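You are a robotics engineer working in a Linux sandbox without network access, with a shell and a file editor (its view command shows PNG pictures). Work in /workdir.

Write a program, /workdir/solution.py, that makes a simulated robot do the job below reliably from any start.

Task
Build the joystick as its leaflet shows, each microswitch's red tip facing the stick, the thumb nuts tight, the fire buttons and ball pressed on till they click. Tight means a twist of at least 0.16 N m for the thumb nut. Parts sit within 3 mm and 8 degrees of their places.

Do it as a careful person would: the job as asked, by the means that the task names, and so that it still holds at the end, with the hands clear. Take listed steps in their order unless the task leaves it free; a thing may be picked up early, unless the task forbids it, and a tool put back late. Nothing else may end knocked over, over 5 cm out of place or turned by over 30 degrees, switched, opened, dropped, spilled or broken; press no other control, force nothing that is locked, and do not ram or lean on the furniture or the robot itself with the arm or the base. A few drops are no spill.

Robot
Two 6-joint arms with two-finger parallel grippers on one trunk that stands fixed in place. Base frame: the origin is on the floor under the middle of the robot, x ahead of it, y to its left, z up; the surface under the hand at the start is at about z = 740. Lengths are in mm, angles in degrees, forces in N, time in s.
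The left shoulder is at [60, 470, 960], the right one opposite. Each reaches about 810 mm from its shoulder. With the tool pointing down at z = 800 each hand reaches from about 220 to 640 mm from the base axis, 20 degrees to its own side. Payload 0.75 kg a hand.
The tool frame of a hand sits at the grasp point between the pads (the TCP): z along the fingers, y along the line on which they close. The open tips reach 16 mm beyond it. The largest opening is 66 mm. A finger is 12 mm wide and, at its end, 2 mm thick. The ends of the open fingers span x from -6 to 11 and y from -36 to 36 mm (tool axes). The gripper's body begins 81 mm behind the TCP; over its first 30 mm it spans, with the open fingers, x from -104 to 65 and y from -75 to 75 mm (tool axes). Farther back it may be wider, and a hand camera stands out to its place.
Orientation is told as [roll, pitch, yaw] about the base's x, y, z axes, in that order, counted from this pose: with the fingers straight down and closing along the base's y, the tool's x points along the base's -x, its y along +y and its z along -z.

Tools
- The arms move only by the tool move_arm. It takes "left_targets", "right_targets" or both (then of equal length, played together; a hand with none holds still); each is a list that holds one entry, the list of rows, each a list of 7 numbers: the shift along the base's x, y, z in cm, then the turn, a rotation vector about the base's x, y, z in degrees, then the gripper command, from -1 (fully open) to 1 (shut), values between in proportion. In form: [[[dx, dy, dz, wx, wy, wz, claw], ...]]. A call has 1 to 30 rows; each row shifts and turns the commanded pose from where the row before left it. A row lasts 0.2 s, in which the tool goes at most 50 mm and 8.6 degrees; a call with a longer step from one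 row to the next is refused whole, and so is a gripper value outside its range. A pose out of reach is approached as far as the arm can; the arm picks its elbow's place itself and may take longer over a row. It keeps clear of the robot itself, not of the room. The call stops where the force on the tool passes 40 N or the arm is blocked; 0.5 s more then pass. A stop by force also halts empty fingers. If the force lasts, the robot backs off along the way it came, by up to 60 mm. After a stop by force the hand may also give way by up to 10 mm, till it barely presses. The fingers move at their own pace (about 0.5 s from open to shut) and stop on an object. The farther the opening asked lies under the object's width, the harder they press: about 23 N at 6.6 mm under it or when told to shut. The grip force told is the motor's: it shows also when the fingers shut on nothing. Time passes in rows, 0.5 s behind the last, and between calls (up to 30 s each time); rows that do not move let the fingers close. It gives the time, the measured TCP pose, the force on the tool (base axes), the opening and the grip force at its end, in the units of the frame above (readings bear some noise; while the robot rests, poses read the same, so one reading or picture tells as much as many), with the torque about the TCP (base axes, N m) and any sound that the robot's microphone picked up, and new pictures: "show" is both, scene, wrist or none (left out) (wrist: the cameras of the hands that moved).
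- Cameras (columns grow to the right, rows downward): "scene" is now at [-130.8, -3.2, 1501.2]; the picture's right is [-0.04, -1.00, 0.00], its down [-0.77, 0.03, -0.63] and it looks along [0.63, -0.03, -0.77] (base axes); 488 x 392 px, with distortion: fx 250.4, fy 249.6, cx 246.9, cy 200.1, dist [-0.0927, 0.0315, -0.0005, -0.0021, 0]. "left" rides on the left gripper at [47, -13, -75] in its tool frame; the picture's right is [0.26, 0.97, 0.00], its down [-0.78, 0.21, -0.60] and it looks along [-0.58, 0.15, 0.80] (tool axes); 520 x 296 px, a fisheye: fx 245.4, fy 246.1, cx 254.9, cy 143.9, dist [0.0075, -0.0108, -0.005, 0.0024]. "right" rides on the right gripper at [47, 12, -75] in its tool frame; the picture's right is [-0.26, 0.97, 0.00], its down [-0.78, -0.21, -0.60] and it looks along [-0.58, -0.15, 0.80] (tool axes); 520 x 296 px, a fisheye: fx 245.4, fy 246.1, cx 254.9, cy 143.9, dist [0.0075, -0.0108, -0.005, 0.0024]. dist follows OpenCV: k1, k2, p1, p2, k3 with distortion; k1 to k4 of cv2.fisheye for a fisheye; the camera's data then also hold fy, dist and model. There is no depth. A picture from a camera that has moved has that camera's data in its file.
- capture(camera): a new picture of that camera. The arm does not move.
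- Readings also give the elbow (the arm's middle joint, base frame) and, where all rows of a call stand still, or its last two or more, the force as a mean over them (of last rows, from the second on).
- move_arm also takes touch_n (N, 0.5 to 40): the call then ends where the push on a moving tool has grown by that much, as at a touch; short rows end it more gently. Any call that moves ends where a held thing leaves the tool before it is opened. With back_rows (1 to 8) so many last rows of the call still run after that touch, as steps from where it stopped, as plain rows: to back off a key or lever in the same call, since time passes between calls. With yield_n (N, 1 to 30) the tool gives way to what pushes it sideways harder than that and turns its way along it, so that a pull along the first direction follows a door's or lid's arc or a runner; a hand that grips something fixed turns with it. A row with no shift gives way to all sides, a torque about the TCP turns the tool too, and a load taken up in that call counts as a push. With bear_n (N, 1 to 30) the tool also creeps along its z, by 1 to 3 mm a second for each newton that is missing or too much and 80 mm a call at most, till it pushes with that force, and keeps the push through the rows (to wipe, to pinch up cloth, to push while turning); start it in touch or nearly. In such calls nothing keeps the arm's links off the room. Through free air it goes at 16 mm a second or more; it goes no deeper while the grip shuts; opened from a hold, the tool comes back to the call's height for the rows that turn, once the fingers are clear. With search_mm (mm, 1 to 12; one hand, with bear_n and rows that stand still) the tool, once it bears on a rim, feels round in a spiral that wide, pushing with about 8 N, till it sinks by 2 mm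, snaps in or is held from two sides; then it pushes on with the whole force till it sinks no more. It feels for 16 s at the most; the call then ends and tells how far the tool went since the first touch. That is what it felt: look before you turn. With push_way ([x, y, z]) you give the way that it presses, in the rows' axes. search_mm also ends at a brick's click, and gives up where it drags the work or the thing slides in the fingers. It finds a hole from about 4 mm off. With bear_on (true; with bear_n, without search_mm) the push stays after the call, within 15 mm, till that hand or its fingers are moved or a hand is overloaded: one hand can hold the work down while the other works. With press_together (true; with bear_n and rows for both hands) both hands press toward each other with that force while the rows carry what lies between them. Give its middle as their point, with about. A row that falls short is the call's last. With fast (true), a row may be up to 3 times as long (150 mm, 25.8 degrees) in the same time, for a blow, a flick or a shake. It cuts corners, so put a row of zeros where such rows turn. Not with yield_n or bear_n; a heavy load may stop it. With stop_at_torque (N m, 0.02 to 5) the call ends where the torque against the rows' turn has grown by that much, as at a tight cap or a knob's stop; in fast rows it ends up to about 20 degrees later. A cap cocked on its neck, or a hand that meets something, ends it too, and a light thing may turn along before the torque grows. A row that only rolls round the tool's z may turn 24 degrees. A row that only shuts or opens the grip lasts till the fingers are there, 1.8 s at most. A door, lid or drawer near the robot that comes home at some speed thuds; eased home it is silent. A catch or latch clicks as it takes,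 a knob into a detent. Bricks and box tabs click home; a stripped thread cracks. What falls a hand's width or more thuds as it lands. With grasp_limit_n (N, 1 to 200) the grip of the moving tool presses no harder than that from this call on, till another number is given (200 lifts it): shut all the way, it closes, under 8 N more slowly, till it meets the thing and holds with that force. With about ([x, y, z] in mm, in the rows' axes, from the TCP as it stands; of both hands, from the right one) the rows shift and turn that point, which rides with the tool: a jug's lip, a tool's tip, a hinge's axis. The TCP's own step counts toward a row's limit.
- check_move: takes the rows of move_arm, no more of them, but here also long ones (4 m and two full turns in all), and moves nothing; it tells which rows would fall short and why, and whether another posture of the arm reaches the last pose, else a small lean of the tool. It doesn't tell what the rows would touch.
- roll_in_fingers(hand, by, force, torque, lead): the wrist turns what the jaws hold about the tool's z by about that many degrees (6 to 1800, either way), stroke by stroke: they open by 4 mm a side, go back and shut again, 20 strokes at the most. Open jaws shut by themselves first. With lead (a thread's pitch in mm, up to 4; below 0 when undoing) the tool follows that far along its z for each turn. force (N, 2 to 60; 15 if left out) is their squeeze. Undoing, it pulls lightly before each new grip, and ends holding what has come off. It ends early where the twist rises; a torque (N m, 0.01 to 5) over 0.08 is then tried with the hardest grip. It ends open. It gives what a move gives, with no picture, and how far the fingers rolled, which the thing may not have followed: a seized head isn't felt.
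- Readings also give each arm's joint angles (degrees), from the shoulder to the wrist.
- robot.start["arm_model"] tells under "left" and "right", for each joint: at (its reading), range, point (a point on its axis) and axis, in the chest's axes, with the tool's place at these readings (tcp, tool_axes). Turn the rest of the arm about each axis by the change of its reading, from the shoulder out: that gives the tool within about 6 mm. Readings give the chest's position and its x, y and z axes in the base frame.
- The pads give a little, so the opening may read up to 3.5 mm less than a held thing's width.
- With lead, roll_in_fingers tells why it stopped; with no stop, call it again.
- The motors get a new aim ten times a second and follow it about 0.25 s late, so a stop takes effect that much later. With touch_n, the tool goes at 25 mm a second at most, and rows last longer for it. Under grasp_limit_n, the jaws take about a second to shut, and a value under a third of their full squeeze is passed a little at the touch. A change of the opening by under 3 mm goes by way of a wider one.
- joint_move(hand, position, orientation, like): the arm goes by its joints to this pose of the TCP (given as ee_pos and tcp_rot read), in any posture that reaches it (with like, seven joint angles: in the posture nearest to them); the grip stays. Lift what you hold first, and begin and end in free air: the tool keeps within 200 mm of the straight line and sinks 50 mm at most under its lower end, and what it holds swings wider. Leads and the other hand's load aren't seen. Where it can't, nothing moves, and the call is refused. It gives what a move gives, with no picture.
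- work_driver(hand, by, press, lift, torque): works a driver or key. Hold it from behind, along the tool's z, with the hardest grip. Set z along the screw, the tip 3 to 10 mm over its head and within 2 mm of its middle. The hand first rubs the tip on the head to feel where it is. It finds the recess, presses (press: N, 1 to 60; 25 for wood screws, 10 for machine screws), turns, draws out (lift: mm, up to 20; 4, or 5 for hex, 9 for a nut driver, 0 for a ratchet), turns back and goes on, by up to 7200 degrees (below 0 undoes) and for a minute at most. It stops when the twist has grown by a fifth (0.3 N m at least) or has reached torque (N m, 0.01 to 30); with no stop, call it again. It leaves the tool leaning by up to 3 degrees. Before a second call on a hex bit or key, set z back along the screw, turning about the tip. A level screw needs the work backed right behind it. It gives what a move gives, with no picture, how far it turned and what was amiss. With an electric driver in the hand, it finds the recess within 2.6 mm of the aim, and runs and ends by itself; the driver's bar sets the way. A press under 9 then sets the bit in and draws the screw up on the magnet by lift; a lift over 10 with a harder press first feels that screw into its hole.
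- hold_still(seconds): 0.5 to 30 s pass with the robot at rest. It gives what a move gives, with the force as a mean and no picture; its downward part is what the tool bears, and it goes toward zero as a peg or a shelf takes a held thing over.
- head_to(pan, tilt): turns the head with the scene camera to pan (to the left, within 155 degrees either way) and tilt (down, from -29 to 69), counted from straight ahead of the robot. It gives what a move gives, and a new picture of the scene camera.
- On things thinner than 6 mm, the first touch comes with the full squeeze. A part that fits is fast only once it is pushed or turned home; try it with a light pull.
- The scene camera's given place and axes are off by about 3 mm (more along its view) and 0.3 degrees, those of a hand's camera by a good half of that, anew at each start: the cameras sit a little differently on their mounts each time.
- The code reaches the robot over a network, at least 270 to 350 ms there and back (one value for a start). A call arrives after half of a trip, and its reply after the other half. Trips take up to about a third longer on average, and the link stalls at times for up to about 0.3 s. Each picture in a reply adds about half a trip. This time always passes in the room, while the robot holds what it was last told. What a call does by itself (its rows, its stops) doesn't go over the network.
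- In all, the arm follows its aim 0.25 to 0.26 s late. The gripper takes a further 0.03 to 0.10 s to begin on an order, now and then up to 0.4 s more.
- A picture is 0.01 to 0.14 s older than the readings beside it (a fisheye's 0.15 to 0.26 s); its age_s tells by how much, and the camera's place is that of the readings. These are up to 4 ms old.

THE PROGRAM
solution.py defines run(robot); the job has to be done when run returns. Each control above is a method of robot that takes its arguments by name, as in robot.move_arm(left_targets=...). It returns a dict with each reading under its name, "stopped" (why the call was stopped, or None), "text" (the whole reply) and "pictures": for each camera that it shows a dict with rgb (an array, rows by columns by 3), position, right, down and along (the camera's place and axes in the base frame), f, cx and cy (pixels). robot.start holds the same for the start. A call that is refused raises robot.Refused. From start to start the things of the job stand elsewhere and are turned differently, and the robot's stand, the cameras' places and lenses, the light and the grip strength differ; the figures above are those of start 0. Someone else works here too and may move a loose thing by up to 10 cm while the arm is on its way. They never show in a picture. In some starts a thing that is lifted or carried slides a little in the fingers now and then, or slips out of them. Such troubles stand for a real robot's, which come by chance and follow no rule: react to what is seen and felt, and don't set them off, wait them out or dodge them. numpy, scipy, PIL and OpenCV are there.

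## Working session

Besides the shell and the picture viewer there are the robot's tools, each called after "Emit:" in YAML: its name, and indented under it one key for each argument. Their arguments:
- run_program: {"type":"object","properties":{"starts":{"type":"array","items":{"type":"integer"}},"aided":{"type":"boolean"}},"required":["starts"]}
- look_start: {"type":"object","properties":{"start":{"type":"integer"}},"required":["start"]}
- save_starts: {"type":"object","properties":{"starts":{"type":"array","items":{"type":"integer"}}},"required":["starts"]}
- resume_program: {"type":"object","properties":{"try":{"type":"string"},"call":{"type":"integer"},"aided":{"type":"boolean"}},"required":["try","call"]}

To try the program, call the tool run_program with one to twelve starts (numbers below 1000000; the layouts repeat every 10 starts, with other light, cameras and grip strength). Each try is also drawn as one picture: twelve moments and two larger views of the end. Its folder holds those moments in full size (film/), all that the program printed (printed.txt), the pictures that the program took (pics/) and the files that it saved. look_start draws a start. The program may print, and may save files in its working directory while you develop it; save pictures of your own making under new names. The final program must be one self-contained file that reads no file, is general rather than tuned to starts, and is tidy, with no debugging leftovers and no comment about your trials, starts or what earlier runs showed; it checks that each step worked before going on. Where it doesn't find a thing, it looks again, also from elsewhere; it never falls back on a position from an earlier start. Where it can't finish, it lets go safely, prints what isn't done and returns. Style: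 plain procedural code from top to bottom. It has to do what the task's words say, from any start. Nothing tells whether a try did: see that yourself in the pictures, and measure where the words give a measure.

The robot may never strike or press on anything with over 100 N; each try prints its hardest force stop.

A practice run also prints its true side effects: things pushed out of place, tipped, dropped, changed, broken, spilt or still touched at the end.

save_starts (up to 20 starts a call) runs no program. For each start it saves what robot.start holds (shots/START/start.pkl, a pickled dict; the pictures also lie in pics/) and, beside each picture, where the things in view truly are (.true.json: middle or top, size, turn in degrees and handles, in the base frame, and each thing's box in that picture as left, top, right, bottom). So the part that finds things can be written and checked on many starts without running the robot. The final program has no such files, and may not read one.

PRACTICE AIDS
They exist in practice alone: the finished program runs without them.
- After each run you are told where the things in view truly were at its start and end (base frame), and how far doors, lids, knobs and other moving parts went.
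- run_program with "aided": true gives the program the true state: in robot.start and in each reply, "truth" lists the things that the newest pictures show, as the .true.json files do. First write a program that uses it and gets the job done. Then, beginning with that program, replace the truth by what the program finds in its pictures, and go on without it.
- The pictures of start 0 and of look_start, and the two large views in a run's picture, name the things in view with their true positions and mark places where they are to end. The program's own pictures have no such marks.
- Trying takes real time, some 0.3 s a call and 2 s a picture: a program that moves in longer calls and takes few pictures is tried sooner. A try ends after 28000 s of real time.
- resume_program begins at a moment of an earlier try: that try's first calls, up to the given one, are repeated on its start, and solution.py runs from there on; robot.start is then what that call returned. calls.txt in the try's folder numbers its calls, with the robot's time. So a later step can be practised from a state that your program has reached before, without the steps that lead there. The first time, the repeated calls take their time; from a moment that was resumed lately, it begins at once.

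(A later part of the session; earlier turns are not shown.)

```bash
cd /workdir && cat src/d_things.py src/h_take.py
```

```text
# ---------------------------------------------------------------------------- the joystick's parts

STICK = -18.0   # the stick's place along the case, whose x axis points to the buttons' end
GATE_HEIGHT = 18.0   # the gate plate lies this high on the rest, which is described in the plate's frame
SHAFT_ON_REST = flat(0, 40, -10)


def case_solids():
    solids = [block(0, 0, 92, 55, 3, 40, BLACK, hole=(89.1, 52.1), corner=7), block(0, 0, 87, 50, 7.5, 8.5, SHINY, corner=3),
              block(0, 0, 89.2, 52.2, 4, 5, (26, 25, 26), weight=0), rod(STICK, 0, 13.25, 8.5, 13.2, CREAM, hole=10.6)]
    for quarter in range(4):
        (x, y, _), *pins = apply(flat(STICK, 0, 0, 90 * quarter), [(21.15, 6, 0), (15.5, -5, 0), (25.5, 17, 0)])
        solids.append(block(x, y, *np.roll((7.25, 14), quarter), 8.5, 20.1, CREAM))
        solids += [rod(x, y, 1.1, 20.1, 25.5, STEEL, weight=0.5) for x, y, _ in pins]
    for end in (-1, 1):
        solids += [rod(STICK + 46 * end, 0, 4.35, 8.5, 31, CREAM), rod(STICK + 46 * end, 0, 2.1, 31, 38.8, STEEL, weight=0.5),
                   rod(79 * end, 0, 5.1, 8.5, 40, BLACK), rod(79 * end, 0, 2.5, 40, 51.2, STEEL, weight=0.5)]
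    return solids


SOLIDS = dict(
    case=case_solids(),
    bush=[rod(0, 0, 10, 1, 11.5, BLUE, hole=4.55)],
    switch=[block(0, 0, 8.05, 14.05, 0, 10.05, GREY, corner=1.2), rod(-5, -11, 1.45, 9.1, 10.12, DARK), rod(5, 11, 1.45, 9.1, 10.12, DARK),
            block(-5.2, -6, 1.8, 1.8, 9.1, 10.12, RED), block(-9, -6, 1, 2.2, 3, 7, RED),
            block(-3.5, 18, 0.8, 4, 4.7, 5.3, BRASS, weight=0.3), block(3.5, 18, 0.8, 4, 4.7, 5.3, BRASS, weight=0.3)],
    shaft=[rod(0, 0, 4.1, 0, 11, SHINY, weight=0.3), rod(0, 0, 9, 11, 18, CREAM), rod(0, 0, 4.1, 18, 68, SHINY), rod(0, 0, 3.2, 68, 80, SHINY)],
    gate=[block(0, 0, 54.6, 15.2, 0, 6, YELLOW, hole=(6.6, 6.6), corner=3), rod(-46, 0, 2.75, 5, 6.02, DARK), rod(46, 0, 2.75, 5, 6.02, DARK)],
    rest=[block(0, 20, 62, 40, -18, -10, WOOD), rod(0, 40, 9, -10, 0.5, WOOD, weight=0),
          block(-35, 0, 4, 17, -10, 0, WOOD, weight=0), block(35, 0, 4, 17, -10, 0, WOOD, weight=0)],
    cover=[block(18, 0, 92.2, 55.1, 0, 4.3, PLATE, corner=7), rod(0, 0, 21.8, 4.3, 14, BLACK, hole=8.85),
           rod(-61, 0, 3.3, 3, 4.32, DARK, weight=0.3), rod(97, 0, 3.3, 3, 4.32, DARK, weight=0.3),
           rod(62, -27, 17, 3, 4.32, BLACK, hole=12.2), rod(62, 27, 17, 3, 4.32, BLACK, hole=12.2)],
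    nut=[rod(0, 0, 7, 0, 4.2, BRASS, weight=0), rod(0, 0, 11.7, 4.2, 14.9, BRASS, hole=2.8)],
    button=[rod(0, 0, 11.4, 0, 17.5, ORANGE), rod(0, 0, 14.6, 17.5, 21.7, ORANGE), rod(0, 0, 10.55, 21.7, 28.8, ORANGE)],
    washer=[rod(0, 0, 18, 0, 2.5, CREAM, hole=4.95), rod(0, 0, 8.7, 2.5, 11.7, CREAM, hole=4.95)],
    ball=[globe(16.9, 32, RED)],
)
ROUND = ("bush", "shaft", "nut", "button", "washer", "ball")

# The leaflet's steps. Turns are those that a part may have on its seat. Heights count from the seat: the part comes
# in at clear, meets what guides it at entry, is in below home, and is lowered to release. The fingers then open by gap.
ANY_TURN = range(0, 360, 15)
STEPS = {kind: dict(zip(("seats", "turns", "clear", "entry", "home", "release", "gap"), step)) for kind, step in dict(
    bush=([flat(STICK, 0, 8.5, 29)], range(0, 360, 90), 22, 4.7, 3.3, 0.8, 12),
    switch=([flat(STICK, 0, 0, 90 * k) @ flat(20.5, 6, 20.1) for k in range(4)], (0,), 20, 5.2, 2.0, 0, 3.2),
    shaft=([flat(STICK, 0, 9)], ANY_TURN, 30, 11.5, 3.0, 0, 14),
    gate=([flat(STICK, 0, 31)], (0, 180), 66, 7.8, 3.2, 1.5, 8),
    cover=([flat(STICK, 0, 40)], (0,), 57, 11.2, 3.0, 0, 14),
    nut=([flat(-79, 0, 44), flat(79, 0, 44)], ANY_TURN, 22, 7.2, 6.3, 5, 18),
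    button=([flat(44, -27, 26.5), flat(44, 27, 26.5)], ANY_TURN, 30, 17.5, 7, 0, 16),
    washer=([flat(STICK, 0, 54)], ANY_TURN, 47, 35, 4.0, 0, 16),
    ball=([flat(STICK, 0, 77)], ANY_TURN, 24, 12, 10, 0, 18),
).items()}


def moved(solids, T):
    """Solids as seen from a frame in which they stand at T, a pose turned by quarters."""
    out = [dict(s, at=apply(T, (*s["at"], 0))[:2], z=tuple(np.add(s["z"], T[2, 3]))) for s in solids]
    for s in out:
        if s["form"] == "block" and abs(T[0, 0]) < 0.5:
            s["half"] = s["half"][::-1]
        if s["form"] == "globe":
            s["middle"] = apply(T, s["middle"])
    return out


def hull_points(solids):
    """Points all over the outside of solids."""
    points = []
    for s in solids:
        for z in np.linspace(*s["z"], 7 if s["form"] == "globe" else 2 + int(np.ptp(s["z"]) / 20)):
            if s["form"] == "block":
                points += [(*(s["at"] + s["half"] * (u, v)), z) for u in np.linspace(-1, 1, 2 + int(s["half"][0] / 8))
                           for v in np.linspace(-1, 1, 2 + int(s["half"][1] / 8))]
            else:
                radius = s["half"] if s["form"] == "rod" else np.sqrt(max(1, s["half"] ** 2 - (z - s["middle"][2]) ** 2))
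                points += list(circle((*s["at"], z), radius, 5)[0])
    return np.array(points)


HULL = {kind: hull_points(solids) for kind, solids in SOLIDS.items()}


def distance(solids, points):
    """Roughly how far points lie outside of solids."""
    x, y, z = np.moveaxis(points, -1, 0)
    nearest = np.full(x.shape, np.inf)
    for s in solids:
        dx, dy = np.abs(x - s["at"][0]), np.abs(y - s["at"][1])
        if s["form"] == "block":
            side = np.maximum(dx - s["half"][0], dy - s["half"][1])
            hole = -np.inf if s["hole"] is None else np.minimum(s["hole"][0] - dx, s["hole"][1] - dy)
        else:
            side = np.hypot(dx, dy) - s["half"]
            hole = -np.inf if s["hole"] is None else s["hole"] - s["half"] - side
        nearest = np.minimum(nearest, np.maximum(np.maximum(side, hole), np.maximum(s["z"][0] - z, z - s["z"][1])))
    return nearest


# ------------------------------------------------------------------------ finding, taking, laying down

LARGE = ("case", "cover", "gate")
GOOD_FIT = dict(case=0.62, cover=0.4, gate=0.5, shaft=0.4, nut=0.62, button=0.5, washer=0.55, bush=0.6, switch=0.62, ball=0.6)
FALLEN = dict(nut=90, button=80)   # the tilt of a part that lies on its side


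def resting_height(kind):
    return TABLE + GATE_HEIGHT * (kind == "gate" and not now["gate taken"])


def see_fallen(pic, kind, place):
    """The pose of a part that lies on its side near a place, if one does."""
    T = frame(turn=(0, FALLEN[kind], 0)) @ flat(0, 0, -HULL[kind][:, 2].max() / 2)
    guesses = [flat(*place, TABLE - apply(T, HULL[kind])[:, 2].min(), yaw) @ T for yaw in range(0, 360, 20)]
    T, quality, _ = locate(pic, [dict(s, weight=1) for s in SOLIDS[kind]], guesses, 38, (0.5, 8, 8, 12, 1, 0.3))
    return T if quality > 1.31 * GOOD_FIT[kind] else None


def candidates(kind, pic, blobs, near):
    """Guesses at a thing's pose from a picture's patches: the likely ones first, among those the nearest to a place."""
    eye, guesses = pic["pose"][:3, 3], []
    middle = resting_height(kind) + HULL[kind][:, 2].max() / 2

    def rank(blob):
        shunned = sum(norm(blob["at"] - place) < 30 for place in now["shunned"])
        return max(unlikeness(kind, blob), 5) + norm(blob["at"] - near) / 100 + 6 * shunned

    for blob in sorted(blobs, key=rank):
        at = blob["at"] - (blob["at"] - eye[:2]) * (middle - TABLE - 6) / (eye[2] - TABLE)
        taken = [distance(FOOTPRINT, apply(inv(known["case"]), (*at, TABLE + 5))) < 8] if "case" in known and kind != "case" else []
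        if unlikeness(kind, blob) < 30 and not any(taken + [norm(at - T[:2, 3]) < 15 for T in guesses]):
            guesses.append(flat(*at, resting_height(kind), blob["yaw"]))
    return guesses


def reach_to(hand, T):
    return norm(T[:2, 3] - arms[hand]["shoulder"][:2])


def nearest_hand(T):
    return min(HANDS, key=lambda hand: (bool(arms[hand]["held"]), reach_to(hand, T)))


def examine(hand, kind, guess, heading=None, sure=False):
    """Look at a place from close by. Gives the thing's pose if it lies there. Views of the case also calibrate the arm."""
    park(OTHER[hand])
    pic = look_at(hand, guess[:3, 3] + (45 if kind == "case" and is_built("shaft") else 10) * UP, 1.45 if kind in LARGE else 1.1, heading)
    if kind in ("case", "gate"):
        yaws = [turn + flip for turn in ((-4, 0, 4) if sure else range(-10, 11, 4)) for flip in ((0,) if sure or kind == "gate" else (0, 180))]
    else:
        yaws = [0] if kind in ROUND else range(0, 360, 5 if kind == "cover" else 12)
    solids, doubt = (assembly(), (10, 10, 10, 3, 3, 8)) if kind == "case" else (SOLIDS[kind], (8, 8, 0.5, 0.3, 0.3, 8))
    T, quality, information = locate(pic, solids, [guess @ flat(0, 0, 0, yaw) for yaw in yaws], 38, doubt)
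    fallen = see_fallen(pic, kind, guess[:2, 3]) if kind in FALLEN and quality < 0.75 else None
    if fallen is not None or quality < GOOD_FIT["cover" if kind == "case" and is_built("cover") else kind]:
        return fallen
    if kind == "nut" and locate(pic, SOLIDS["washer"], [T], 8, doubt)[1] > quality:
        return None
    if kind == "case" and not built:
        T = add_sighting(hand, pic, T, information, now["case moves"])
    if kind == "gate" and not now["gate taken"]:
        stand = SOLIDS["rest"] + moved(SOLIDS["shaft"], SHAFT_ON_REST) * (not now["shaft taken"])
        T = max(T @ TURNS["gate"], key=lambda M: fit(pic, stand, M, (1, 1, 1, 0.5, 0.5, 1), (3, 2), [(SOLIDS["gate"], T)])[1])
        known["rest"] = T
    trim_map(pic, T)
    return flat(*T[:2, 3], guess[2, 3], yaw_of(T))


def guesses_at(kind, near):
    """Places where a thing may lie: as the head sees the table, and then as the hands see it from above."""
    if kind == "case" and "case was" in now:
        near = now["case was"][:2, 3]
        turned = [flat(*near, TABLE, yaw_of(now["case was"]) + turn) for turn in range(-49, 50, 7)]
        T = locate(now["scene"], assembly(), turned, 130, (8, 8, 0.5, 0.3, 0.3, 8))[0]
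        yield flat(*T[:2, 3], TABLE, yaw_of(T))
    yield from candidates(kind, now["scene"], now["blobs"], near)[:6]
    for place in sorted(itertools.product((330, 540), range(-280, 500, 180)), key=lambda place: norm(np.subtract(place, near))):
        hand = nearest_hand(flat(*place))
        park(OTHER[hand])
        pic = look_at(hand, np.r_[place, TABLE], 2.2)
        yield from candidates(kind, pic, blobs_in(top_view(pic, np.subtract(place, 140), (280, 280), 2.0)), place)[:2]


def find(kind, near=(300, 0)):
    """The pose of a thing: the patches that look like it are examined in turn."""
    for guess in guesses_at(kind, near):
        T = examine(nearest_hand(guess), kind, guess)
        if T is not None:
            explain(apply(T, HULL[kind]))
            return T
    raise Trouble(f"no {kind} is to be seen")


def lose_case():
    now["case was"] = known.pop("case")
    raise Trouble("the case is not where it was")


def study_case(hand, turns):
    """Calibrate an arm by views of the case from several sides."""
    out = known["case"][:2, 3] - arms[hand]["shoulder"][:2]
    seen = 0
    for turn in turns:
        T = examine(hand, "case", known["case"], np.degrees(np.arctan2(out[1], out[0])) + turn, sure=True)
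        if T is not None:
            known["case"], seen = T, seen + 1
    if seen < 2:
        lose_case()


def is_gripped(hand):
    way = arms[hand]["held"]["way"]
    return way["least"] < opening(hand) < way["opening"] - 3


def check_grip(hand):
    if not is_gripped(hand):
        lose_thing(hand)


def grip(hand, kind, way, pose, lift):
    """Shut the fingers on a thing that has this pose in the tool frame, and lift it."""
    start = tool(hand)
    set_fingers(hand, 0)
    arms[hand]["held"] = dict(kind=kind, way=way, pose=pose, gripped=pose)
    if is_gripped(hand) and lift:
        glide(hand, raised(start, lift), pace=0.15)
    if not is_gripped(hand) or (lift and tool(hand)[2, 3] < start[2, 3] + lift / 3):
        if kind == "case" and is_gripped(hand):
            now["lifting range"] = reach_to(hand, start @ pose) - 15
        glide(hand, start, pace=0.15, free=False)
        let_go(hand, way["opening"])
        raise Trouble(f"the {kind} did not come up")


def find_flange(hand, way):
    """Narrow the fingers about a button's cap and set their tips on its flange, so that it cannot tip between them."""
    for _ in range(3):
        set_fingers(hand, way["width"] + 2)
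        if opening(hand) < way["width"] + 4:
            break
        let_go(hand, way["opening"], 3)
    touch_down(hand)


def take(plan, lift=22):
    """Check a thing's place from just above it, grip it and lift it."""
    hand, kind, way, T = plan["hand"], plan["kind"], plan["way"], plan["at"]
    hover = 26 if kind in ("case", "ball") else 16
    view = raised(T @ plan["grip"], 54 if kind == "shaft" else hover + 12)
    view[:2, 3] += 1.6 * max(inv(plan["grip"])[0, 3] - 15, 0) * unit(view[:2, 0])   # the thing's foot is in the picture
    park(OTHER[hand])
    arms[hand]["claw"] = claw_for(way["opening"] + 14)
    travel(hand, solve(hand, view))
    solids = assembly() if kind == "case" else SOLIDS[kind]
    doubt = (0.4, 4, 4, 4, 0.3, 0.3) if has_fallen(T) else (4, 4, 0.4, 0.3, 0.3, 4)
    seen, quality, _ = locate(snap(hand), solids, [T], 12, doubt, bodies(kind))
    if quality < 0.7 * GOOD_FIT[kind]:
        known.pop("rest" if kind in ("shaft", "gate") else kind, None)
        raise Trouble(f"the {kind} is not where it was")
    seen = frame((seen - T)[:3, 3]) @ T if kind in ROUND else flat(*seen[:3, 3], yaw_of(seen))
    by_cap = way is HOLDS["button"][0]
    goal = raised(seen @ plan["grip"], 3.5 * by_cap)
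    arms[hand]["claw"] = claw_for(way["opening"])
    glide(hand, raised(goal, hover))
    settle(hand, raised(goal, hover), 1.5, tries=2)
    glide(hand, raised(goal, 0.5), pace=0.2)
    settle(hand, goal, 1.0, tries=2)
    if norm(apply(tool(hand), TIP) - apply(goal, TIP)) > 5:
        raise Trouble(f"the fingers did not get down to the {kind}")
    if by_cap:
        find_flange(hand, way)
        goal = raised(goal, apply(tool(hand), TIP)[2] - apply(goal, TIP)[2])
    missed = apply(inv(tool(hand)), apply(goal, TIP)) - TIP
    grip(hand, kind, way, frame(missed * (1, 0, 1)) @ inv(plan["grip"]), lift)
    now[kind + " taken"] = True


def see_held(hand, pic):
    """Correct the pose of the thing in the fingers by a picture. Unless it has plainly slid, it is near where it was gripped."""
    held = arms[hand]["held"]
    kind, others, pivot = held["kind"], bodies(held["kind"]), apply(inv(held["gripped"]), np.subtract(TIP, (0, 0, 4)))
    T, quality, shown = fit(pic, SOLIDS[kind], tool(hand) @ held["gripped"], (1.5, 1.5, 0.4, 0.7, 0.7, 1.5), (6, 4, 3, 2, 2), others, pivot)
    doubt = (3, 3, 2, 6, 6, 3) if kind in ("switch", "gate", "cover") else (3, 3, 0.5 if kind in ("shaft", "washer") else 2, 0.7, 0.7, 1)
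    slid, better, _ = fit(pic, SOLIDS[kind], tool(hand) @ held["pose"], doubt, (10, 6, 4, 3, 2, 2), others, pivot)
    if shown.any() and max(quality, better) < (0.25 if kind == "washer" else 0.5) * GOOD_FIT[kind]:
        raise Trouble(f"the {kind} has slid in the fingers")
    if better > quality + 0.12:
        T, held["gripped"] = slid, inv(tool(hand)) @ slid
    held["pose"] = inv(tool(hand)) @ T


def let_go(hand, width, rise=30):
    """Open the fingers and raise them. Fingers that open against something would take it along, and are eased first."""
    set_fingers(hand, width)
    arms[hand]["held"] = None
    goal = raised(tool(hand), rise)
    for _ in range(4):
        if opening(hand) < min(width, 65) - 2.5:
            set_fingers(hand, opening(hand) - 0.2)
            glide(hand, raised(tool(hand), 5), pace=0.1, free=False)
            set_fingers(hand, width)
    glide(hand, goal, pace=0.3)


def lay_down(hand, place):
    """Lay the held thing on the table."""
    held = arms[hand]["held"]
    travel(hand, solve(hand, raised(place, 15) @ inv(held["pose"])))
    check_grip(hand)
    goal = place @ inv(held["pose"])
    goal = raised(goal, max(0, TABLE + 1 - apply(goal, hand_points(held["way"]["opening"])[0])[:, 2].min()))
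    glide(hand, raised(goal, -1), pace=0.1, free=False)
    let_go(hand, held["way"]["opening"])
```

```bash
cd /workdir && cat src/b_arm.py && grep -n "HOLDS" -A22 src/g_plan.py | head -120
```

```text
# ------------------------------------------------------------------------------------------- arms
# An arm's six angles: heading, pitch of the upper arm, elbow bend, forearm roll, wrist bend, tool roll.

FRICTION = np.array([0.15, 1.3, 0.45, 0.14, 0.24, 0.19])   # how far a joint trails its command
SOFTNESS = np.array([0.3, 0.3, 0.15, 0.55, 0.55, 0.55])    # how far it gives way, degrees per N m
FINGERS_DOWN = np.diag([-1.0, 1.0, -1.0, 1.0])
TIP = (4.2, 0.0, 16.5)   # the middle between the fingertips, in the tool frame
arms = {}
now = {}


def spin(axis, angle):
    """Rotation matrices about one of the axes, for an array of angles."""
    c, s = np.cos(np.radians(angle)), np.sin(np.radians(angle))
    i, j = (axis + 1) % 3, (axis + 2) % 3
    R = np.zeros(np.shape(angle) + (3, 3))
    R[..., axis, axis], R[..., i, i], R[..., j, j], R[..., i, j], R[..., j, i] = 1, c, c, -s, s
    return R


def links(hand, q):
    """Elbow, wrist and tool pose at joint angles q (one set or many)."""
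    arm, q = arms[hand], np.asarray(q, float)
    upper = spin(2, q[..., 0]) @ spin(1, q[..., 1])
    fore = upper @ spin(1, q[..., 2])
    R = fore @ spin(0, q[..., 3]) @ spin(1, q[..., 4]) @ spin(0, q[..., 5]) @ spin(1, 90.0)
    elbow = arm["shoulder"] + arm["lengths"][0] * upper[..., 0]
    wrist = elbow + arm["lengths"][1] * fore[..., 0]
    T = np.zeros(q.shape[:-1] + (4, 4))
    T[..., :3, :3], T[..., :3, 3], T[..., 3, 3] = R, wrist + arm["lengths"][2] * R[..., 2], 1
    return elbow, wrist, T


def forward(hand, q):
    return links(hand, q)[2]


def solve(hand, T):
    """Joint angles for tool poses; the elbow's bend is negative where the arm is too short."""
    a, b, c = arms[hand]["lengths"]
    v = T[..., :3, 3] - c * T[..., :3, 2] - arms[hand]["shoulder"]
    span = np.linalg.norm(v, axis=-1)
    bend = np.arccos(np.clip((span**2 - a * a - b * b) / (2 * a * b), -1, 1))
    heading = np.degrees(np.arctan2(v[..., 1], v[..., 0]))
    pitch = np.degrees(-np.arcsin(v[..., 2] / span) - np.arctan2(b * np.sin(bend), a + b * np.cos(bend)))
    bend = np.degrees(bend)
    M = np.swapaxes(spin(2, heading) @ spin(1, pitch + bend), -1, -2) @ T[..., :3, :3] @ spin(1, -90.0)
    wrist = np.degrees([np.arctan2(M[..., 1, 0], -M[..., 2, 0]), np.arccos(np.clip(M[..., 0, 0], -1, 1)),
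                        np.arctan2(M[..., 0, 1], M[..., 0, 2])])
    return np.stack([heading, pitch, bend - np.maximum(span - a - b, 0), *wrist], -1)


def jacobian(hand, q, point=(0, 0, 0)):
    """Shift of a point that rides with the tool, and turn of the tool, per degree of each joint."""
    T = forward(hand, q + np.vstack([np.zeros(6), 0.01 * np.eye(6)]))
    return np.array([np.r_[apply(M, point) - apply(T[0], point), turn_of(M @ inv(T[0]))] for M in T[1:]]).T / 0.01


def read_pose(hand):
    T = frame(now["reply"][hand + "_ee_pos"])
    T[:3, :3] = Rotation.from_euler("xyz", now["reply"][hand + "_tcp_rot"], degrees=True).as_matrix()
    return T @ FINGERS_DOWN


def read_joints(hand):
    return solve(hand, read_pose(hand))


def joints(hand):
    """The true joint angles: the motors' readings plus their calibrated offsets."""
    return read_joints(hand) + arms[hand]["offset"]


def tool(hand):
    return forward(hand, joints(hand))


def opening(hand):
    return now["reply"][hand + "_gripper_width"]


def set_up_arm(hand):
    start = now["robot"].start
    model = start["arm_model"][hand]
    point = np.array(model["point"] + [model["tcp"]])[[1, 3, 5, 7]]
    arms[hand] = arm = dict(shoulder=point[0] + np.round(start["chest position"], -1), side=np.sign(point[0, 1]),
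                            lengths=np.linalg.norm(np.diff(point, axis=0), axis=1), offset=np.zeros(6), claw=-1.0, held=None)
    arm["causes"] = np.r_[5, 5, 0, 0, 2, FRICTION, np.zeros(6)]
    arm["doubt"] = np.diag(np.r_[np.zeros(6), 25, 25, 1, 1, 4, np.square(0.3 * FRICTION), np.full(6, 0.04)])
    lose_command(hand)
    limits = np.delete(np.array(model["range"]), 2, 0)
    zero = (arm["command"] - np.delete(model["at"], 2)) * [0, 1, 1, 0, 1, 0]
    arm["low"], arm["high"] = limits[:, 0] + zero, limits[:, 1] + zero
    arm["low"][2], arm["low"][4] = 12, 8


def slack(hand, q):
    """How many degrees each of the true joint angles keeps from its limits."""
    arm = arms[hand]
    reading = q - arm["offset"]
    return np.minimum(reading - arm["low"], arm["high"] - reading)


def call(name, **arguments):
    try:
        reply = getattr(now["robot"], name)(**arguments)
    except now["robot"].Refused as refusal:
        raise Trouble(f"the robot refused a call: {refusal}") from None
    now["reply"] = {**now["reply"], **reply}
    now["clicks"] += any(sound in str(reply.get("heard")) for sound in ("click", "snap"))
    return now["reply"]


def drive(hand, commands, pace=1.0, **options):
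    """Play commanded joint angles, in rows short enough for the arm. Tells whether they all ran."""
    arm = arms[hand]
    rows = []
    for q in np.clip(commands, arm["low"] - 3, arm["high"] - 0.2):
        longest = [12, 12, np.clip((min(q[2], arm["command"][2]) - 25) / 4, 1.5, 12), 12, 12, 12]
        for count in range(1 + int(np.abs((q - arm["command"]) / longest).max()), 400):
            T = forward(hand, np.linspace(arm["command"], q, count + 1))
            shift = np.diff(T[:, :3, 3], axis=0)
            turn = Rotation.from_matrix(T[1:, :3, :3] @ np.swapaxes(T[:-1, :3, :3], 1, 2)).as_rotvec(degrees=True)
            if np.linalg.norm(shift, axis=1).max() < 40 * pace and np.linalg.norm(turn, axis=1).max() < 8.4:
                break
        rows += np.c_[shift / 10, turn, np.full(count, arm["claw"])].tolist()
        arm["command"] = q
    for first in range(0, len(rows), 30):
        reply = call("move_arm", **{hand + "_targets": [rows[first:first + 30]]}, **options)
        if reply["stopped"] or "out of reach" in reply["text"]:
            lose_command(hand)
            if arm["held"] and "left the tool" in str(reply["stopped"]):
                lose_thing(hand)
            return False
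    return True


def lag_terms(hand, q, way):
    """How far each joint trails its command per unit of each cause: weights on the links, friction, drift."""
    here, there = (np.c_[elbow[:, 2], wrist[:, 2], 100 * T[:, 2, :3]] for elbow, wrist, T in (links(hand, [q]), links(hand, q + np.eye(6))))
    return np.c_[0.057 * SOFTNESS[:, None] * (there - here), np.diag(way), np.eye(6)]


def learn_lag(hand, way, travelled):
    """After a move through free air, refine the causes of lag and the commanded pose, as a Kalman filter does."""
    arm, q = arms[hand], read_joints(hand)
    per_offset = np.linalg.inv(jacobian(hand, q))
    per_offset[:, 3:] = per_offset[:, 3:] @ read_pose(hand)[:3, :3]
    H = np.c_[-per_offset, lag_terms(hand, q, way)]
    P = arm["doubt"] + np.diag(np.r_[np.zeros(17), 0.002 + 0.01 * np.minimum(travelled, 3)])
    gain = P @ H.T @ np.linalg.inv(H @ P @ H.T + np.diag(np.where(way, 0.1, 3 * FRICTION) ** 2))
    change = gain @ (arm["command"] - q - H[:, 6:] @ arm["causes"])
    arm["command"] = arm["command"] + per_offset @ change[:6]
    arm["causes"], arm["doubt"] = arm["causes"] + change[6:], P - gain @ H @ P


def lose_command(hand):
    """The robot has set its commanded pose anew, to about where the tool is."""
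    arms[hand]["command"] = read_joints(hand)
    arms[hand]["doubt"] += np.diag(np.r_[[64] * 3, [1] * 3, np.zeros(17)])


def lose_thing(hand):
    """The grip has given way. If the fingers are not shut, they have caught the thing at a narrower place."""
    held = arms[hand]["held"]
    if 3 < opening(hand) < held["way"]["least"]:
        held["way"] = dict(held["way"], least=3)
        raise Trouble(f"the {held['kind']} has slid in the fingers")
    arms[hand]["held"] = None
    raise Trouble(f"the {held['kind']} has slipped out of the fingers")


def step_to(hand, path, free=True, **options):
    """Go through true joint angles, each joint led by its lag."""
    arm = arms[hand]
    path = np.vstack([read_joints(hand), np.atleast_2d(path) - arm["offset"]])
    way, commands = np.zeros(6), []
    for before, q in zip(path, path[1:]):
        turns = np.where(np.abs(q - before) > 0.02, np.sign(q - before), way)
        led = [before] * bool(turns[1] != way[1] and np.abs(q - before).max() > 0.6)
        led += list(np.linspace(before, q, 2 + int(abs(q[2] - before[2]) / 15))[1:])
        commands += [angles + lag_terms(hand, angles, turns) @ arm["causes"] for angles in led]
        way = turns
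    if not drive(hand, commands + commands[-1:], **options):
        return False
    if free:
        learn_lag(hand, way, np.ptp(path, axis=0))
    return True


def glide(hand, goal, **options):
    """Go to a tool pose along a straight line."""
    start = tool(hand)
    change = six(inv(start) @ goal)
    count = 1 + int(norm(change[:3]) / 15)
    path = solve(hand, np.array([start @ frame(*np.split(change * k / count, 2)) for k in range(1, count + 1)]))
    path[:, 2] = np.maximum(path[:, 2], 8)
    return step_to(hand, path, **options)


def settle(hand, goal, within=0.6, point=TIP, tries=4):
    """Bring a point that rides with the tool to its place in the goal pose; the wrist makes the small amends."""
    for _ in range(tries):
        q = joints(hand)
        T = forward(hand, q)
        error = np.r_[apply(goal, point) - apply(T, point), turn_of(goal @ inv(T))]
        if norm(error[:2]) < within and abs(error[2]) < 0.4 + within and norm(error[3:]) < 0.6 + within:
            return True
        wanted = solve(hand, goal) - q
        free = np.abs(wanted) > [0.3, 0, 0.4, 0, 0, 0]
        free[1] = free[2] or abs(error[2]) > 0.7
        weight = np.array([1, 1, 1, 0.2, 0.2, 1])
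        change = np.zeros(6)
        change[free] = np.linalg.lstsq(jacobian(hand, q, point)[:, free] * weight[:, None], error * weight, rcond=None)[0]
        step_to(hand, q + (wanted if np.abs(wanted).max() > 2 else change))
    return False


def swung(hand, q, drop):
    """Joint angles after the shoulder alone has lowered the tool. While the other joints rest, they cannot jerk it aside."""
    return q - np.eye(6)[1] * drop / jacobian(hand, q, TIP)[2, 1]


def touch_down(hand):
    """Lower the tool till it rests on something, and so stays farther behind than a sticking joint would."""
    start, height = joints(hand), apply(tool(hand), TIP)[2]
    for drop in np.arange(6.5, 22, 2.5):
        step_to(hand, swung(hand, start, drop), pace=0.1, free=False)
        if apply(tool(hand), TIP)[2] > height - drop + 4.2:
            return


def claw_for(width):
    return float(np.clip(1 - width / 33, -1, 1))


def set_fingers(hand, width):
    """Open or shut the fingers, with the arm at ease."""
    if arms[hand]["held"]:
        step_to(hand, joints(hand), free=False)
    arms[hand]["claw"] = claw_for(width)
    drive(hand, [arms[hand]["command"]])


11:HOLDS = dict(
12-    case=[hold(3, 17, 12, -1, (0, 180), ((0, 53.5), (0, -53.5)), (0, -9, 9, -18, 18), play=7, give=2.7)],
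13-    bush=[hold(19.5, 8.3, 1.7, 0), hold(20, 3, 4, -1)],
14-    switch=[hold(16, 2.5, 3.5, 0, (90, 270), ((0, 3),)),
15-            hold(16, 2, 4, -1, (90, 270, 70, 110, 250, 290), ((0, 1),), (0, -8, 8), play=10),
16-            hold(35, 2, 4, -1, (0, 180, 20, 160, 200, 340), ((0, 3.5),), play=8, give=9),
17-            hold(16, 2, 4, -1, (50, 130, 230, 310), ((0, 1),), play=15)],
18-    shaft=[hold(8.3, 24, 5, 48)],
19-    gate=[hold(30, -0.5, 3, 32, rolls=(0, -9, 9, -18, 18)),
20-          hold(30, -0.5, 3, -1, (0, -20, 20), ((-46, 0), (46, 0), (-20, 0), (20, 0)), (0, -9, 9, -18, 18), play=9)],
21-    cover=[hold(43, 5.5, 4, 40, range(0, 360, 15))],
22-    nut=[hold(24, 5, 4.5, 0, places=((-3.6, 0),)), hold(24, 5, 4.5, -1)],
23-    button=[hold(21.2, 21.7, 4, 8), hold(29, 13, 7, -1)],
24-    washer=[hold(17.2, 4, 3.5, 24)],
25-    ball=[hold(35, 6.5, 8, 16)],
26-)
27-LEANS = (-44, *range(-40, 41, 8), 44, 48, 52, 56)   # above 0, the hand's camera is on the low side and looks ahead
28-FALLEN_LEANS = (-126, -108, -90, -72, -56, -44, -40, -36, 44, 48, 52, 56, 72, 90, 108, 126)
29-TURNS = {kind: np.array([flat(0, 0, 0, yaw) for yaw in range(0, 360, 15 if kind in ROUND else 180 if kind == "gate" else 360)])
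30:         for kind in HOLDS}
31-
32-
33-def pick_options(hand, kind, T, way):
34-    """The grips of a way to hold a thing: each as a tool pose in the thing's frame, with the turned pose of the thing
35-    at which it is taken best, the cost of that, and the hand's lean."""
36-    grips, extra, leans = [], [], []
37-    for place, yaw, lean, roll in itertools.product(way["places"], way["yaws"], FALLEN_LEANS if has_fallen(T) else LEANS, way["rolls"]):
38-        G = flat(0, 0, 0, yaw) @ frame(turn=(0, -lean, 0)) @ frame(turn=(roll, 0, 0)) @ FINGERS_DOWN
39-        G[:3, 3] = np.r_[place, 0] - apply(G, np.array(TIP) - (0, 0, way["bite"]))
40-        tips = apply(G, [(x, y * (way["opening"] / 2 + 2), TIP[2]) for x in (-1.1, 9.5) for y in (0, -1, 1)])[:, 2]
41-        G[2, 3] += max(way["low"] - tips[[0, 3]].min(), TABLE + 1 - T[2, 3] - tips.min())
42-        grips.append(G)
43-        leans.append(max(-lean, 2 * lean if kind == "shaft" else lean))   # the shaft's foot stays in the picture
44:        extra.append((lean / 22) ** 2 + (roll / 9) ** 2 + 0.7 * HOLDS[kind].index(way) +
45-                     (abs(np.cos(np.radians(yaw))) if kind == "cover" else 1.5 * (yaw % 90 > 0)))
46-    turned = np.array([M for M in T @ TURNS[kind] if abs(M[2, 1]) < 0.13])   # the fingers close level
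47-    costs = pose_costs(hand, turned[:, None] @ grips, way["opening"], 7, 1, kind, np.array(extra))
48-    return np.array(grips), turned[costs.argmin(0)], costs.min(0), np.array(leans)
49-
50-
51-def free_seats(kind):
52-    return np.array([seat for seat in STEPS[kind]["seats"] if all(other != kind or norm((seat - T)[:3, 3]) > 1 for other, T in built)])
53-
54-
55-def fitters(kind):
56-    """The hands that may fit a part. A stretched arm would cock a button in its hole."""
57-    if kind == "button" and "case" in known:
58-        return [min(HANDS, key=lambda hand: reach_to(hand, known["case"] @ STEPS[kind]["seats"][0]))]
59-    return HANDS
60-
61-
62-def seat_costs(hand, kind, seats, grips, extra=0.0):
63-    """The seats with all their turns, and the costs of fitting a part there with each grip."""
64-    turned = np.array([seat @ flat(0, 0, 0, yaw) for seat in seats for yaw in STEPS[kind]["turns"]])
65-    poses = known["case"] @ flat(0, 0, STEPS[kind]["release"]) @ turned[:, None] @ grips
66-    if is_built("cover"):
--
70:    return turned, pose_costs(hand, poses, HOLDS[kind][0]["width"] + 1, 1.5, -2, kind, extra)
71-
72-
73-def plan_direct(kind, T, seats):
74-    """The cheapest way to take a part so that it can go straight to one of the seats."""
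75:    plans, way = [], HOLDS[kind][0]
76-    for hand in fitters(kind):
77-        grips, turned, costs, leans = pick_options(hand, kind, T, way)
78-        total = seat_costs(hand, kind, seats, grips, np.where(leans <= way["lean"], costs, np.inf))[1].min(0)
79-        best = total.argmin()
80-        plans.append(dict(cost=total[best], hand=hand, kind=kind, way=way, at=turned[best], grip=grips[best]))
81-    return min(plans, key=lambda plan: plan["cost"])
82-
83-
84-def upright_cost(hand, places):
85-    """The cost of the posture with the fingers straight down at places."""
86-    poses = np.tile(FINGERS_DOWN, (len(places), 1, 1))
87-    poses[:, :3, 3] = places
88-    return posture_cost(hand, solve(hand, poses) * [1, 1, 1, 1, 1, 0])
89-
90-
91-def free_places(kind, seats=(), reserved=()):
92-    """Poses at which a thing can be laid down, and how ill they suit a new, upright grip on it for one of the seats."""
93-    grid = np.mgrid[260:600:15, -300:301:15, TABLE + 4:TABLE + 5].reshape(3, -1).T
94-    cost = np.min([upright_cost(hand, grid) + (upright_cost(hand, (known["case"] @ seats)[:, :3, 3]).min(initial=8) if len(seats) else 0)
95-                   for hand in fitters(kind)], 0)
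96-    room = room_at(grid, kind)
97-    for T in [*reserved, known["case"]] if "case" in known and kind != "case" else reserved:
--
111:    ways = HOLDS[kind][-1:] if has_fallen(T) else HOLDS[kind]
112-    for hand, way in itertools.product(hands, ways if len(places) else ()):
113-        grips, turned, costs, _ = pick_options(hand, kind, T, way)
114-        costs[np.linalg.norm(spread(turned @ grips, [(0, 0, -80)])[:, 0, :2] - arms[hand]["shoulder"][:2], axis=1) > within] = np.inf
115-        best = np.argsort(costs)[:16]
116-        extra = costs[best] + (place_costs + np.linalg.norm(places[:, :2, 3] - T[:2, 3], axis=1) / 300)[:, None]
117-        total = pose_costs(hand, places[:, None] @ grips[best], way["opening"], 10, 3, kind, extra)
118-        place, i = np.unravel_index(total.argmin(), total.shape)
119-        plans.append(dict(cost=total.min(), hand=hand, kind=kind, way=way, at=turned[best[i]], grip=grips[best[i]], to=places[place]))
120-    return min(plans, key=lambda plan: plan["cost"])
121-
122-
123-# Places for the case where both hands reach it from straight above, and how much each is disliked.
124-STATIONS = [(flat(280 + dx, -15 + dy, TABLE, yaw + turn) @ flat(-STICK, 0), (dx / 15) ** 2 + (dy / 15) ** 2 + (turn / 15) ** 2 + 3 * (yaw > 0))
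125-            for dx in (0, -8) for dy in (0, -12, 15) for yaw in (-90, 90) for turn in (0, -12, 12)]
126-FOOTPRINT = [block(0, 0, 92, 55, 0, 40, BLACK)]
127-LIFTING_RANGE = 562.0   # with the case or the hand farther from its shoulder, an arm is too weak to lift the case
128-
129-
```

```bash
cd /workdir && cat dev/sh1.py dev/sh3.py dev/dbg.py dev/x2.py dev/e53.py build.sh | head -220; ls runs | tail -30
```

```text
from show import *
import re
rows = []
for d in sorted(glob.glob('/workdir/runs/04[3678]_*')):
    L = open(d + '/log.txt').read().split('\n'); on = False; hs = []; ids = []; fq = ''
    for l in L:
        if 'ENTER shaft' in l: on = True
        if on:
            m = re.search(r' at \[ *(\S+) +(\S+) +([-\d.]+)', l)
            if m: hs.append(m.group(3))
            if ' rub ' in l: hs.append('r')
            m = re.search(r'fit p(\d+) shaft q (\S+)', l)
            if m and 'IN' not in hs: ids.append(int(m.group(1))); hs.append('P') if hs[-1:] != ['P'] else 0
            elif m: fq += ' ' + m.group(2)
            if '] IN ' in l: hs.append('IN')
            if 'DONE shaft' in l or 'TROUBLE' in l: break
    if not ids: continue
    p = pickle.load(open(f'{d}/dbg/p{ids[0]:03d}.pkl', 'rb')); a = p['held']['pose'][:3, 2]
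    rows.append((round(np.degrees(np.arctan2(a[0], -a[2]))), d.split('/')[-1], ids[0], ' '.join(hs), fq))
rows.sort(); pickle.dump(rows, open('/workdir/tmp/shaft_rows.pkl', 'wb'))
for r in rows: print(r[0], r[1][:3] + '.' + r[1][-2:], r[3][:110], '|', r[4])
pick = {}
for r in rows: pick.setdefault(round(r[0] / 8), r)
ims = []
for r in pick.values():
    p = load_pic('/workdir/runs/' + r[1], r[2]); im = overlay(p, [(SOLIDS['shaft'], p['pose'] @ inv(p['mount']) @ p['held']['pose'])], 1.3)[::-1, ::-1][:, 150:520].copy(); cv2.putText(im, str(r[0]), (3, 14), 0, .5, (0, 255, 255), 1); ims.append(im)
sheet(ims, 4)
from show import *
import re
for run in sys.argv[1:]:
    d = rundir(run); print(run)
    for f in sorted(glob.glob(d + '/dbg/p*.pkl')):
        p = pickle.load(open(f, 'rb')); h = p['held']
        if not h or h['kind'] != 'shaft': continue
        t = {x['name']: x for x in p['truth']}; s, c = t.get('stick shaft'), t.get('joystick case')
        if not (s and c): continue
        C = flat(*c['centre'][:2], 740, c['yaw']) @ STEPS['shaft']['seats'][0]; tl = p['pose'] @ inv(p['mount'])
        print('  ', f[-8:-4], p['n'], 'true mid', apply(inv(C), s['centre']) - (0, 0, 40), 'tilt', s['tilt'], 'believed', apply(inv(p['bodies'][0][1] @ STEPS['shaft']['seats'][0]) @ tl @ h['pose'], (0, 0, 0)), 'in hand', h['pose'][:3, 3], 'tool x in case', (inv(C) @ tl)[:2, 0], {k: v for k, v in s.items() if k not in ('name', 'centre', 'tilt', 'box', 'size')} if 0 else '')


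# ---- development wrapper
import pickle, time, os, traceback
np.set_printoptions(suppress=True, linewidth=200, precision=1)
D = dict(n=0, pics=0, f=open('log.txt', 'w') if os.path.basename(os.getcwd())[:1].isdigit() or True else None)
def log(*a):
    print('[%d %.0f]' % (D['n'], now.get('reply', {}).get('time_s', 0)), *[('%.2f' % x if isinstance(x, (float, np.floating)) else x) for x in a], file=D['f'], flush=True)
def pose6(T): return np.r_[T[:3, 3], tilt_of(T), yaw_of(T)]
_call = call
def call(name, **a):
    r = _call(name, **a); D['n'] += 1
    if r.get('stopped') or name not in ('move_arm', 'capture') or 'out of reach' in r['text'] or 'heard' in r['text'] or 'click' in r['text'] or name == 'x':
        log('  CALL', name, {k: v for k, v in a.items() if 'targets' not in k}, (r.get('stopped') or '')[:90], '|', 'REACH' * ('out of reach' in r['text']), [l for l in r['text'].split('\n') if l.startswith('heard')] or '')
    return r
_develop = develop
def develop(camera):
    p = _develop(camera); D['pics'] += 1; p['id'] = D['pics']; os.makedirs('dbg', exist_ok=True)
    pickle.dump(dict({k: v for k, v in p.items() if k not in ('smooth',)}, camera=camera, truth=now['reply'].get('truth'), n=D['n'], bodies=bodies(),
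                     mount=arms[camera]['mount'] if camera in HANDS else None, held=arms[camera]['held'] if camera in HANDS else None), open('dbg/p%03d.pkl' % p['id'], 'wb'))
    return p
_fit = fit
def fit(pic, solids, guess, doubt, *a, **k):
    t = time.process_time(); out = _fit(pic, solids, guess, doubt, *a, **k); kind = next((n for n, s in SOLIDS.items() if s is solids), 'several')
    log('  fit p%d' % pic['id'], kind, 'q', out[1], pose6(out[0]), 'moved', six(inv(guess) @ out[0]))
    pickle.dump(dict(id=pic['id'], kind=kind, solids=solids, guess=guess, T=out[0], q=out[1], doubt=doubt, a=a, k=k), open('dbg/fits.pkl', 'ab'))
    return out
def checkpoint(name):
    pickle.dump(dict(arms=arms, now={k: v for k, v in now.items() if k != 'robot'}, known=known, built=built, sightings=sightings, n=D['n']), open('cp_%s.pkl' % name, 'wb'))
    log('CHECKPOINT', name)
def restore(robot, path):
    s = pickle.load(open(path, 'rb')); arms.update(s['arms']); now.update(s['now'], robot=robot, reply=robot.start); known.update(s['known']); built[:] = s['built']; sightings[:] = s['sightings']; D['n'] = s['n']
    now['scene']['id'] = 0; now.setdefault('clicks', 0)
def true_of(name, near=None):
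    ts = [t for t in now['reply'].get('truth') or [] if name in t['name']]
    if near is not None: ts = sorted(ts, key=lambda t: norm(np.array(t['centre'][:2]) - near[:2]))[:1]
    return [(t['centre'], t['yaw'], t['tilt']) for t in ts]
def _wrap(name, before=None, after=None):
    f = globals()[name]
    def g(*a, **k):
        if before: before(*a, **k)
        r = f(*a, **k)
        if after: after(r, *a, **k)
        return r
    globals()[name] = g
def _plan(p): return 'none' if 'hand' not in p else '%s %s cost %.1f tilt %.0f at %s q %s' % (p['hand'], p['kind'], p['cost'], 180-tilt_of(p['grip']), pose6(p['at']), solve(p['hand'], p['at'] @ p['grip']).round()) + (' to %s' % pose6(p['to']) if 'to' in p else '')
_wrap("take", lambda p, **k: log("TAKE", _plan(p)), lambda r, p, **k: log(' taken, width', opening(p['hand']), 'force', now['reply'][p['hand']+'_contact_force']))
_wrap('add_sighting', None, lambda r, h, *a, **k: log(' offset', h, arms[h]['offset'], pose6(r)))
_wrap('lay_down', lambda h, p: log('LAY', pose6(p)))
_wrap('settle', lambda h, g, *a, **k: D.update(e0=apply(tool(h), TIP)-apply(g, TIP), n0=D['n']), lambda r, h, g, *a, **k: log('  settle', D['e0'], '->', apply(tool(h), TIP)-apply(g, TIP), D['n']-D['n0']))
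_wrap('survey', lambda: log('SURVEY'))
_drive = drive
def drive(hand, commands, *a, **k):
    c0, q0, t0 = arms[hand]['command'].copy(), read_joints(hand), now['reply']['time_s']; ok = _drive(hand, commands, *a, **k)
    pickle.dump(dict(h=hand, c0=c0, q0=q0, cs=np.array(commands), c1=arms[hand]['command'].copy(), q=read_joints(hand), ok=ok, n=D['n'], t0=t0, t=now['reply']['time_s'], k=k,
                     f=now['reply'][hand+'_contact_force'], held=(arms[hand]['held'] or {}).get('kind')), open('moves.pkl', 'ab'))
    return ok
def force(h): return np.array(now['reply'][h+'_contact_force'])
PATIENCE = 4
def _tool_axes(hand, e): return (inv(tool(hand))[:3, :3] @ known['case'][:3, :3] @ (e*(1, 1, 0)))[:2]
def _cp(prefix): checkpoint('%s_%d' % (prefix, D['n']))
def _tr(kind, seat): 
    c = true_of('case'); t = true_of(kind, (known['case'] @ seat)[:3, 3]) if 'case' in known else []
    if not (c and t): return t, c
    return 'true', (inv(flat(*c[0][0][:2], 740, c[0][1]) @ seat) @ np.r_[t[0][0], 1])[:3], 'yaw %.0f' % wrap(t[0][1] - c[0][1] - yaw_of(seat)), 'tilt', t[0][2], 'case', c[0][0][:2], c[0][1]
_wrap('enter', lambda h, s: (D.update(seat=s), log('ENTER', arms[h]['held']['kind'], h, pose6(s), 'err', part_error(h, s), 'in hand', arms[h]['held']['pose'][:3, 3], 'q', joints(h).round())), lambda r, h, s: (D.pop('seat'), log('IN', part_error(h, s))))
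_wrap('put_in', lambda h: _cp('put_' + arms[h]['held']['kind']))
_wrap('bring_home', lambda h: _cp('home_' + built[-1][0]), lambda r, h: (log('DONE', built[-1][0]), _cp('done_' + built[-1][0])))
_wrap('get_ready', None, lambda r: (log('CASE', r, pose6(known['case']) if 'case' in known else None, true_of('case')), _cp('ready' if r else 'case')))
_wrap('lose_thing', lambda h: (log('LOST', arms[h]['held']['kind'], 'at', (tool(h) @ arms[h]['held']['pose'])[:3, 3]), D.update(lost=arms[h]['held']['kind'])))
_wrap('read_table', None, lambda r: 'lost' in D and log('LANDED', true_of(D.pop('lost'))))
_wrap('let_go', lambda h, *a: D.update(n0=D['n']), lambda r, h, *a: D['n'] - D['n0'] > 4 and log('WEDGED', D['n'] - D['n0']))
_wrap('line_up', lambda h, g: D.update(n0=D['n']), lambda r, h, g: log('  lined', part_error(h, D['seat']), D['n']-D['n0']))
_wrap('see_fitted', None, lambda r, h: log('FITTED', built[-1][0], None if r is None else six(r), *_tr(*built[-1])))
_wrap('bear', None, lambda r, h, f: log('BEAR', f, force(h), apply(inv(known['case']) @ tool(h), TIP), 'clicks', now['clicks']))
_wrap('feel_floor', lambda h, s: D.update(z0=known['case'][2, 3]), lambda r, h, s: log('  floor shift', known['case'][2, 3] - D['z0']))
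_wrap('tamp', lambda h, p: log('TAMP'))
_wrap('take_back', lambda h, p: log('TAKE BACK'))
_wrap('rub', lambda h, s, r, p: log('  rub', r))
_wrap('drag_case', lambda p: log('DRAG', p['hand'], pose6(known['case']), pose6(p['poses'][-1])), lambda r, p: log(' dragged'))
_wrap('grip_nut', None, lambda r, h, s, *a: log('NUT', r, opening(h), *_tr('nut', s)))
_wrap('roll', lambda h, *a, **k: D.update(r0=read_joints(h)[5]), lambda r, h, a, *x, **k: log(' roll', a, k, 'ran' if r else 'STOP', read_joints(h)[5] - D['r0'], opening(h), now['reply'][h + '_grip_force']))
_wrap('recover', lambda t: (D.pop('seat', 0), log('TROUBLE', t, '@', ' < '.join(f.name for f in traceback.extract_tb(t.__traceback__)[::-1] if f.name != 'g'))))
_wrap('examine', None, lambda r, h, k, g, *a, **x: log(' examine', h, k, pose6(g), None if r is None else pose6(r), true_of(k, g[:3, 3])))
_step_to = step_to
def step_to(hand, path, free=True, **k):
    r = _step_to(hand, path, free, **k)
    if not free and 'seat' in D and arms[hand]['held'] and 'case' in known: log('   at', part_error(hand, D['seat']), 'F', force(hand).round())
    return r
_run = run
def run(robot):
    try: _run(robot)
    except Exception: log(traceback.format_exc())
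    log('END', [k for k, _ in built])
_wrap('touch_down', lambda h: D.update(z1=apply(tool(h), TIP)[2], n1=D['n']), lambda r, h: log('TOUCH went', D['z1'] - apply(tool(h), TIP)[2], 'steps', D['n'] - D['n1'], 'at', apply(tool(h), TIP)[2] - TABLE, opening(h), force(h)))
_wrap('see_fallen', None, lambda r, p, k, at: r is not None and log('FALLEN p%d' % p['id'], k, r[:3, 3], r[:3, 2], true_of(k, r[:3, 3])))
_see_held = see_held
def see_held(hand, pic):
    _see_held(hand, pic); h = arms[hand]['held']; T = tool(hand) @ h['pose']
    if h['kind'] == 'shaft': log('HELD p%d' % pic['id'], h['kind'], 'tilt', tilt_of(T), 'foot', h['pose'][:3, 3], 'true', true_of(h['kind'], T[:3, 3]))
def topple(kind):
    get_bearings(); T = find(kind); places, costs = free_places(kind)
    M = frame(turn=(0, FALLEN[kind], 0)) @ flat(0, 0, -HULL[kind][:, 2].max() / 2); M = raised(M, -apply(M, HULL[kind])[:, 2].min())
    saved = HOLDS[kind]; HOLDS[kind] = saved[-1:]
    plan = plan_move(kind, T, np.r_[places @ M, places @ M @ flat(0, 0, 0, 180)], np.r_[costs, costs] + np.random.default_rng(D['n']).uniform(0, 8, 2 * len(costs)))
    HOLDS[kind] = saved; log('TOPPLE', _plan(plan))
    if np.isfinite(plan['cost']): take(plan); lay_down(plan['hand'], plan['to']); D['block'] = D['n'] % 2
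_plan_move = plan_move
def plan_move(kind, T, *a, **k):
    if has_fallen(T) and D.pop('block', 0): log('BLOCKED'); return dict(cost=np.inf)
    return _plan_move(kind, T, *a, **k)
_fetch = fetch
def fetch(kind):
    chosen = int(round(abs(now['robot'].start['left_ee_pos'][0]) * 10 + abs(now['robot'].start['right_ee_pos'][1]) * 10)) % 4 == 0
    if kind == 'button' and chosen and len(free_seats(kind)) == 1 and not D.get('t' + kind):
        D['t' + kind] = 1; topple(kind)
    _fetch(kind)
_wrap('has_tipped', None, lambda r, h: r and log('TIPPED', arms[h]['held']['kind'], pose6(tool(h) @ arms[h]['held']['pose']), true_of(arms[h]['held']['kind'], (tool(h) @ arms[h]['held']['pose'])[:3, 3])))
#!/bin/bash
# usage: build.sh [dev files]
cd /workdir; cat src/[a-z]_*.py "$@" > solution.py; python3 -m py_compile solution.py
047_start42
047_start43
047_start44
047_start45
047_start48
047_start49
048_start50
048_start51
048_start52
048_start53
048_start54
048_start55
048_start56
048_start57
048_start58
048_start59
048_start63
048_start64
049_start70
049_start71
049_start72
049_start73
049_start74
049_start75
049_start76
049_start77
049_start78
049_start79
049_start80
049_start81
```

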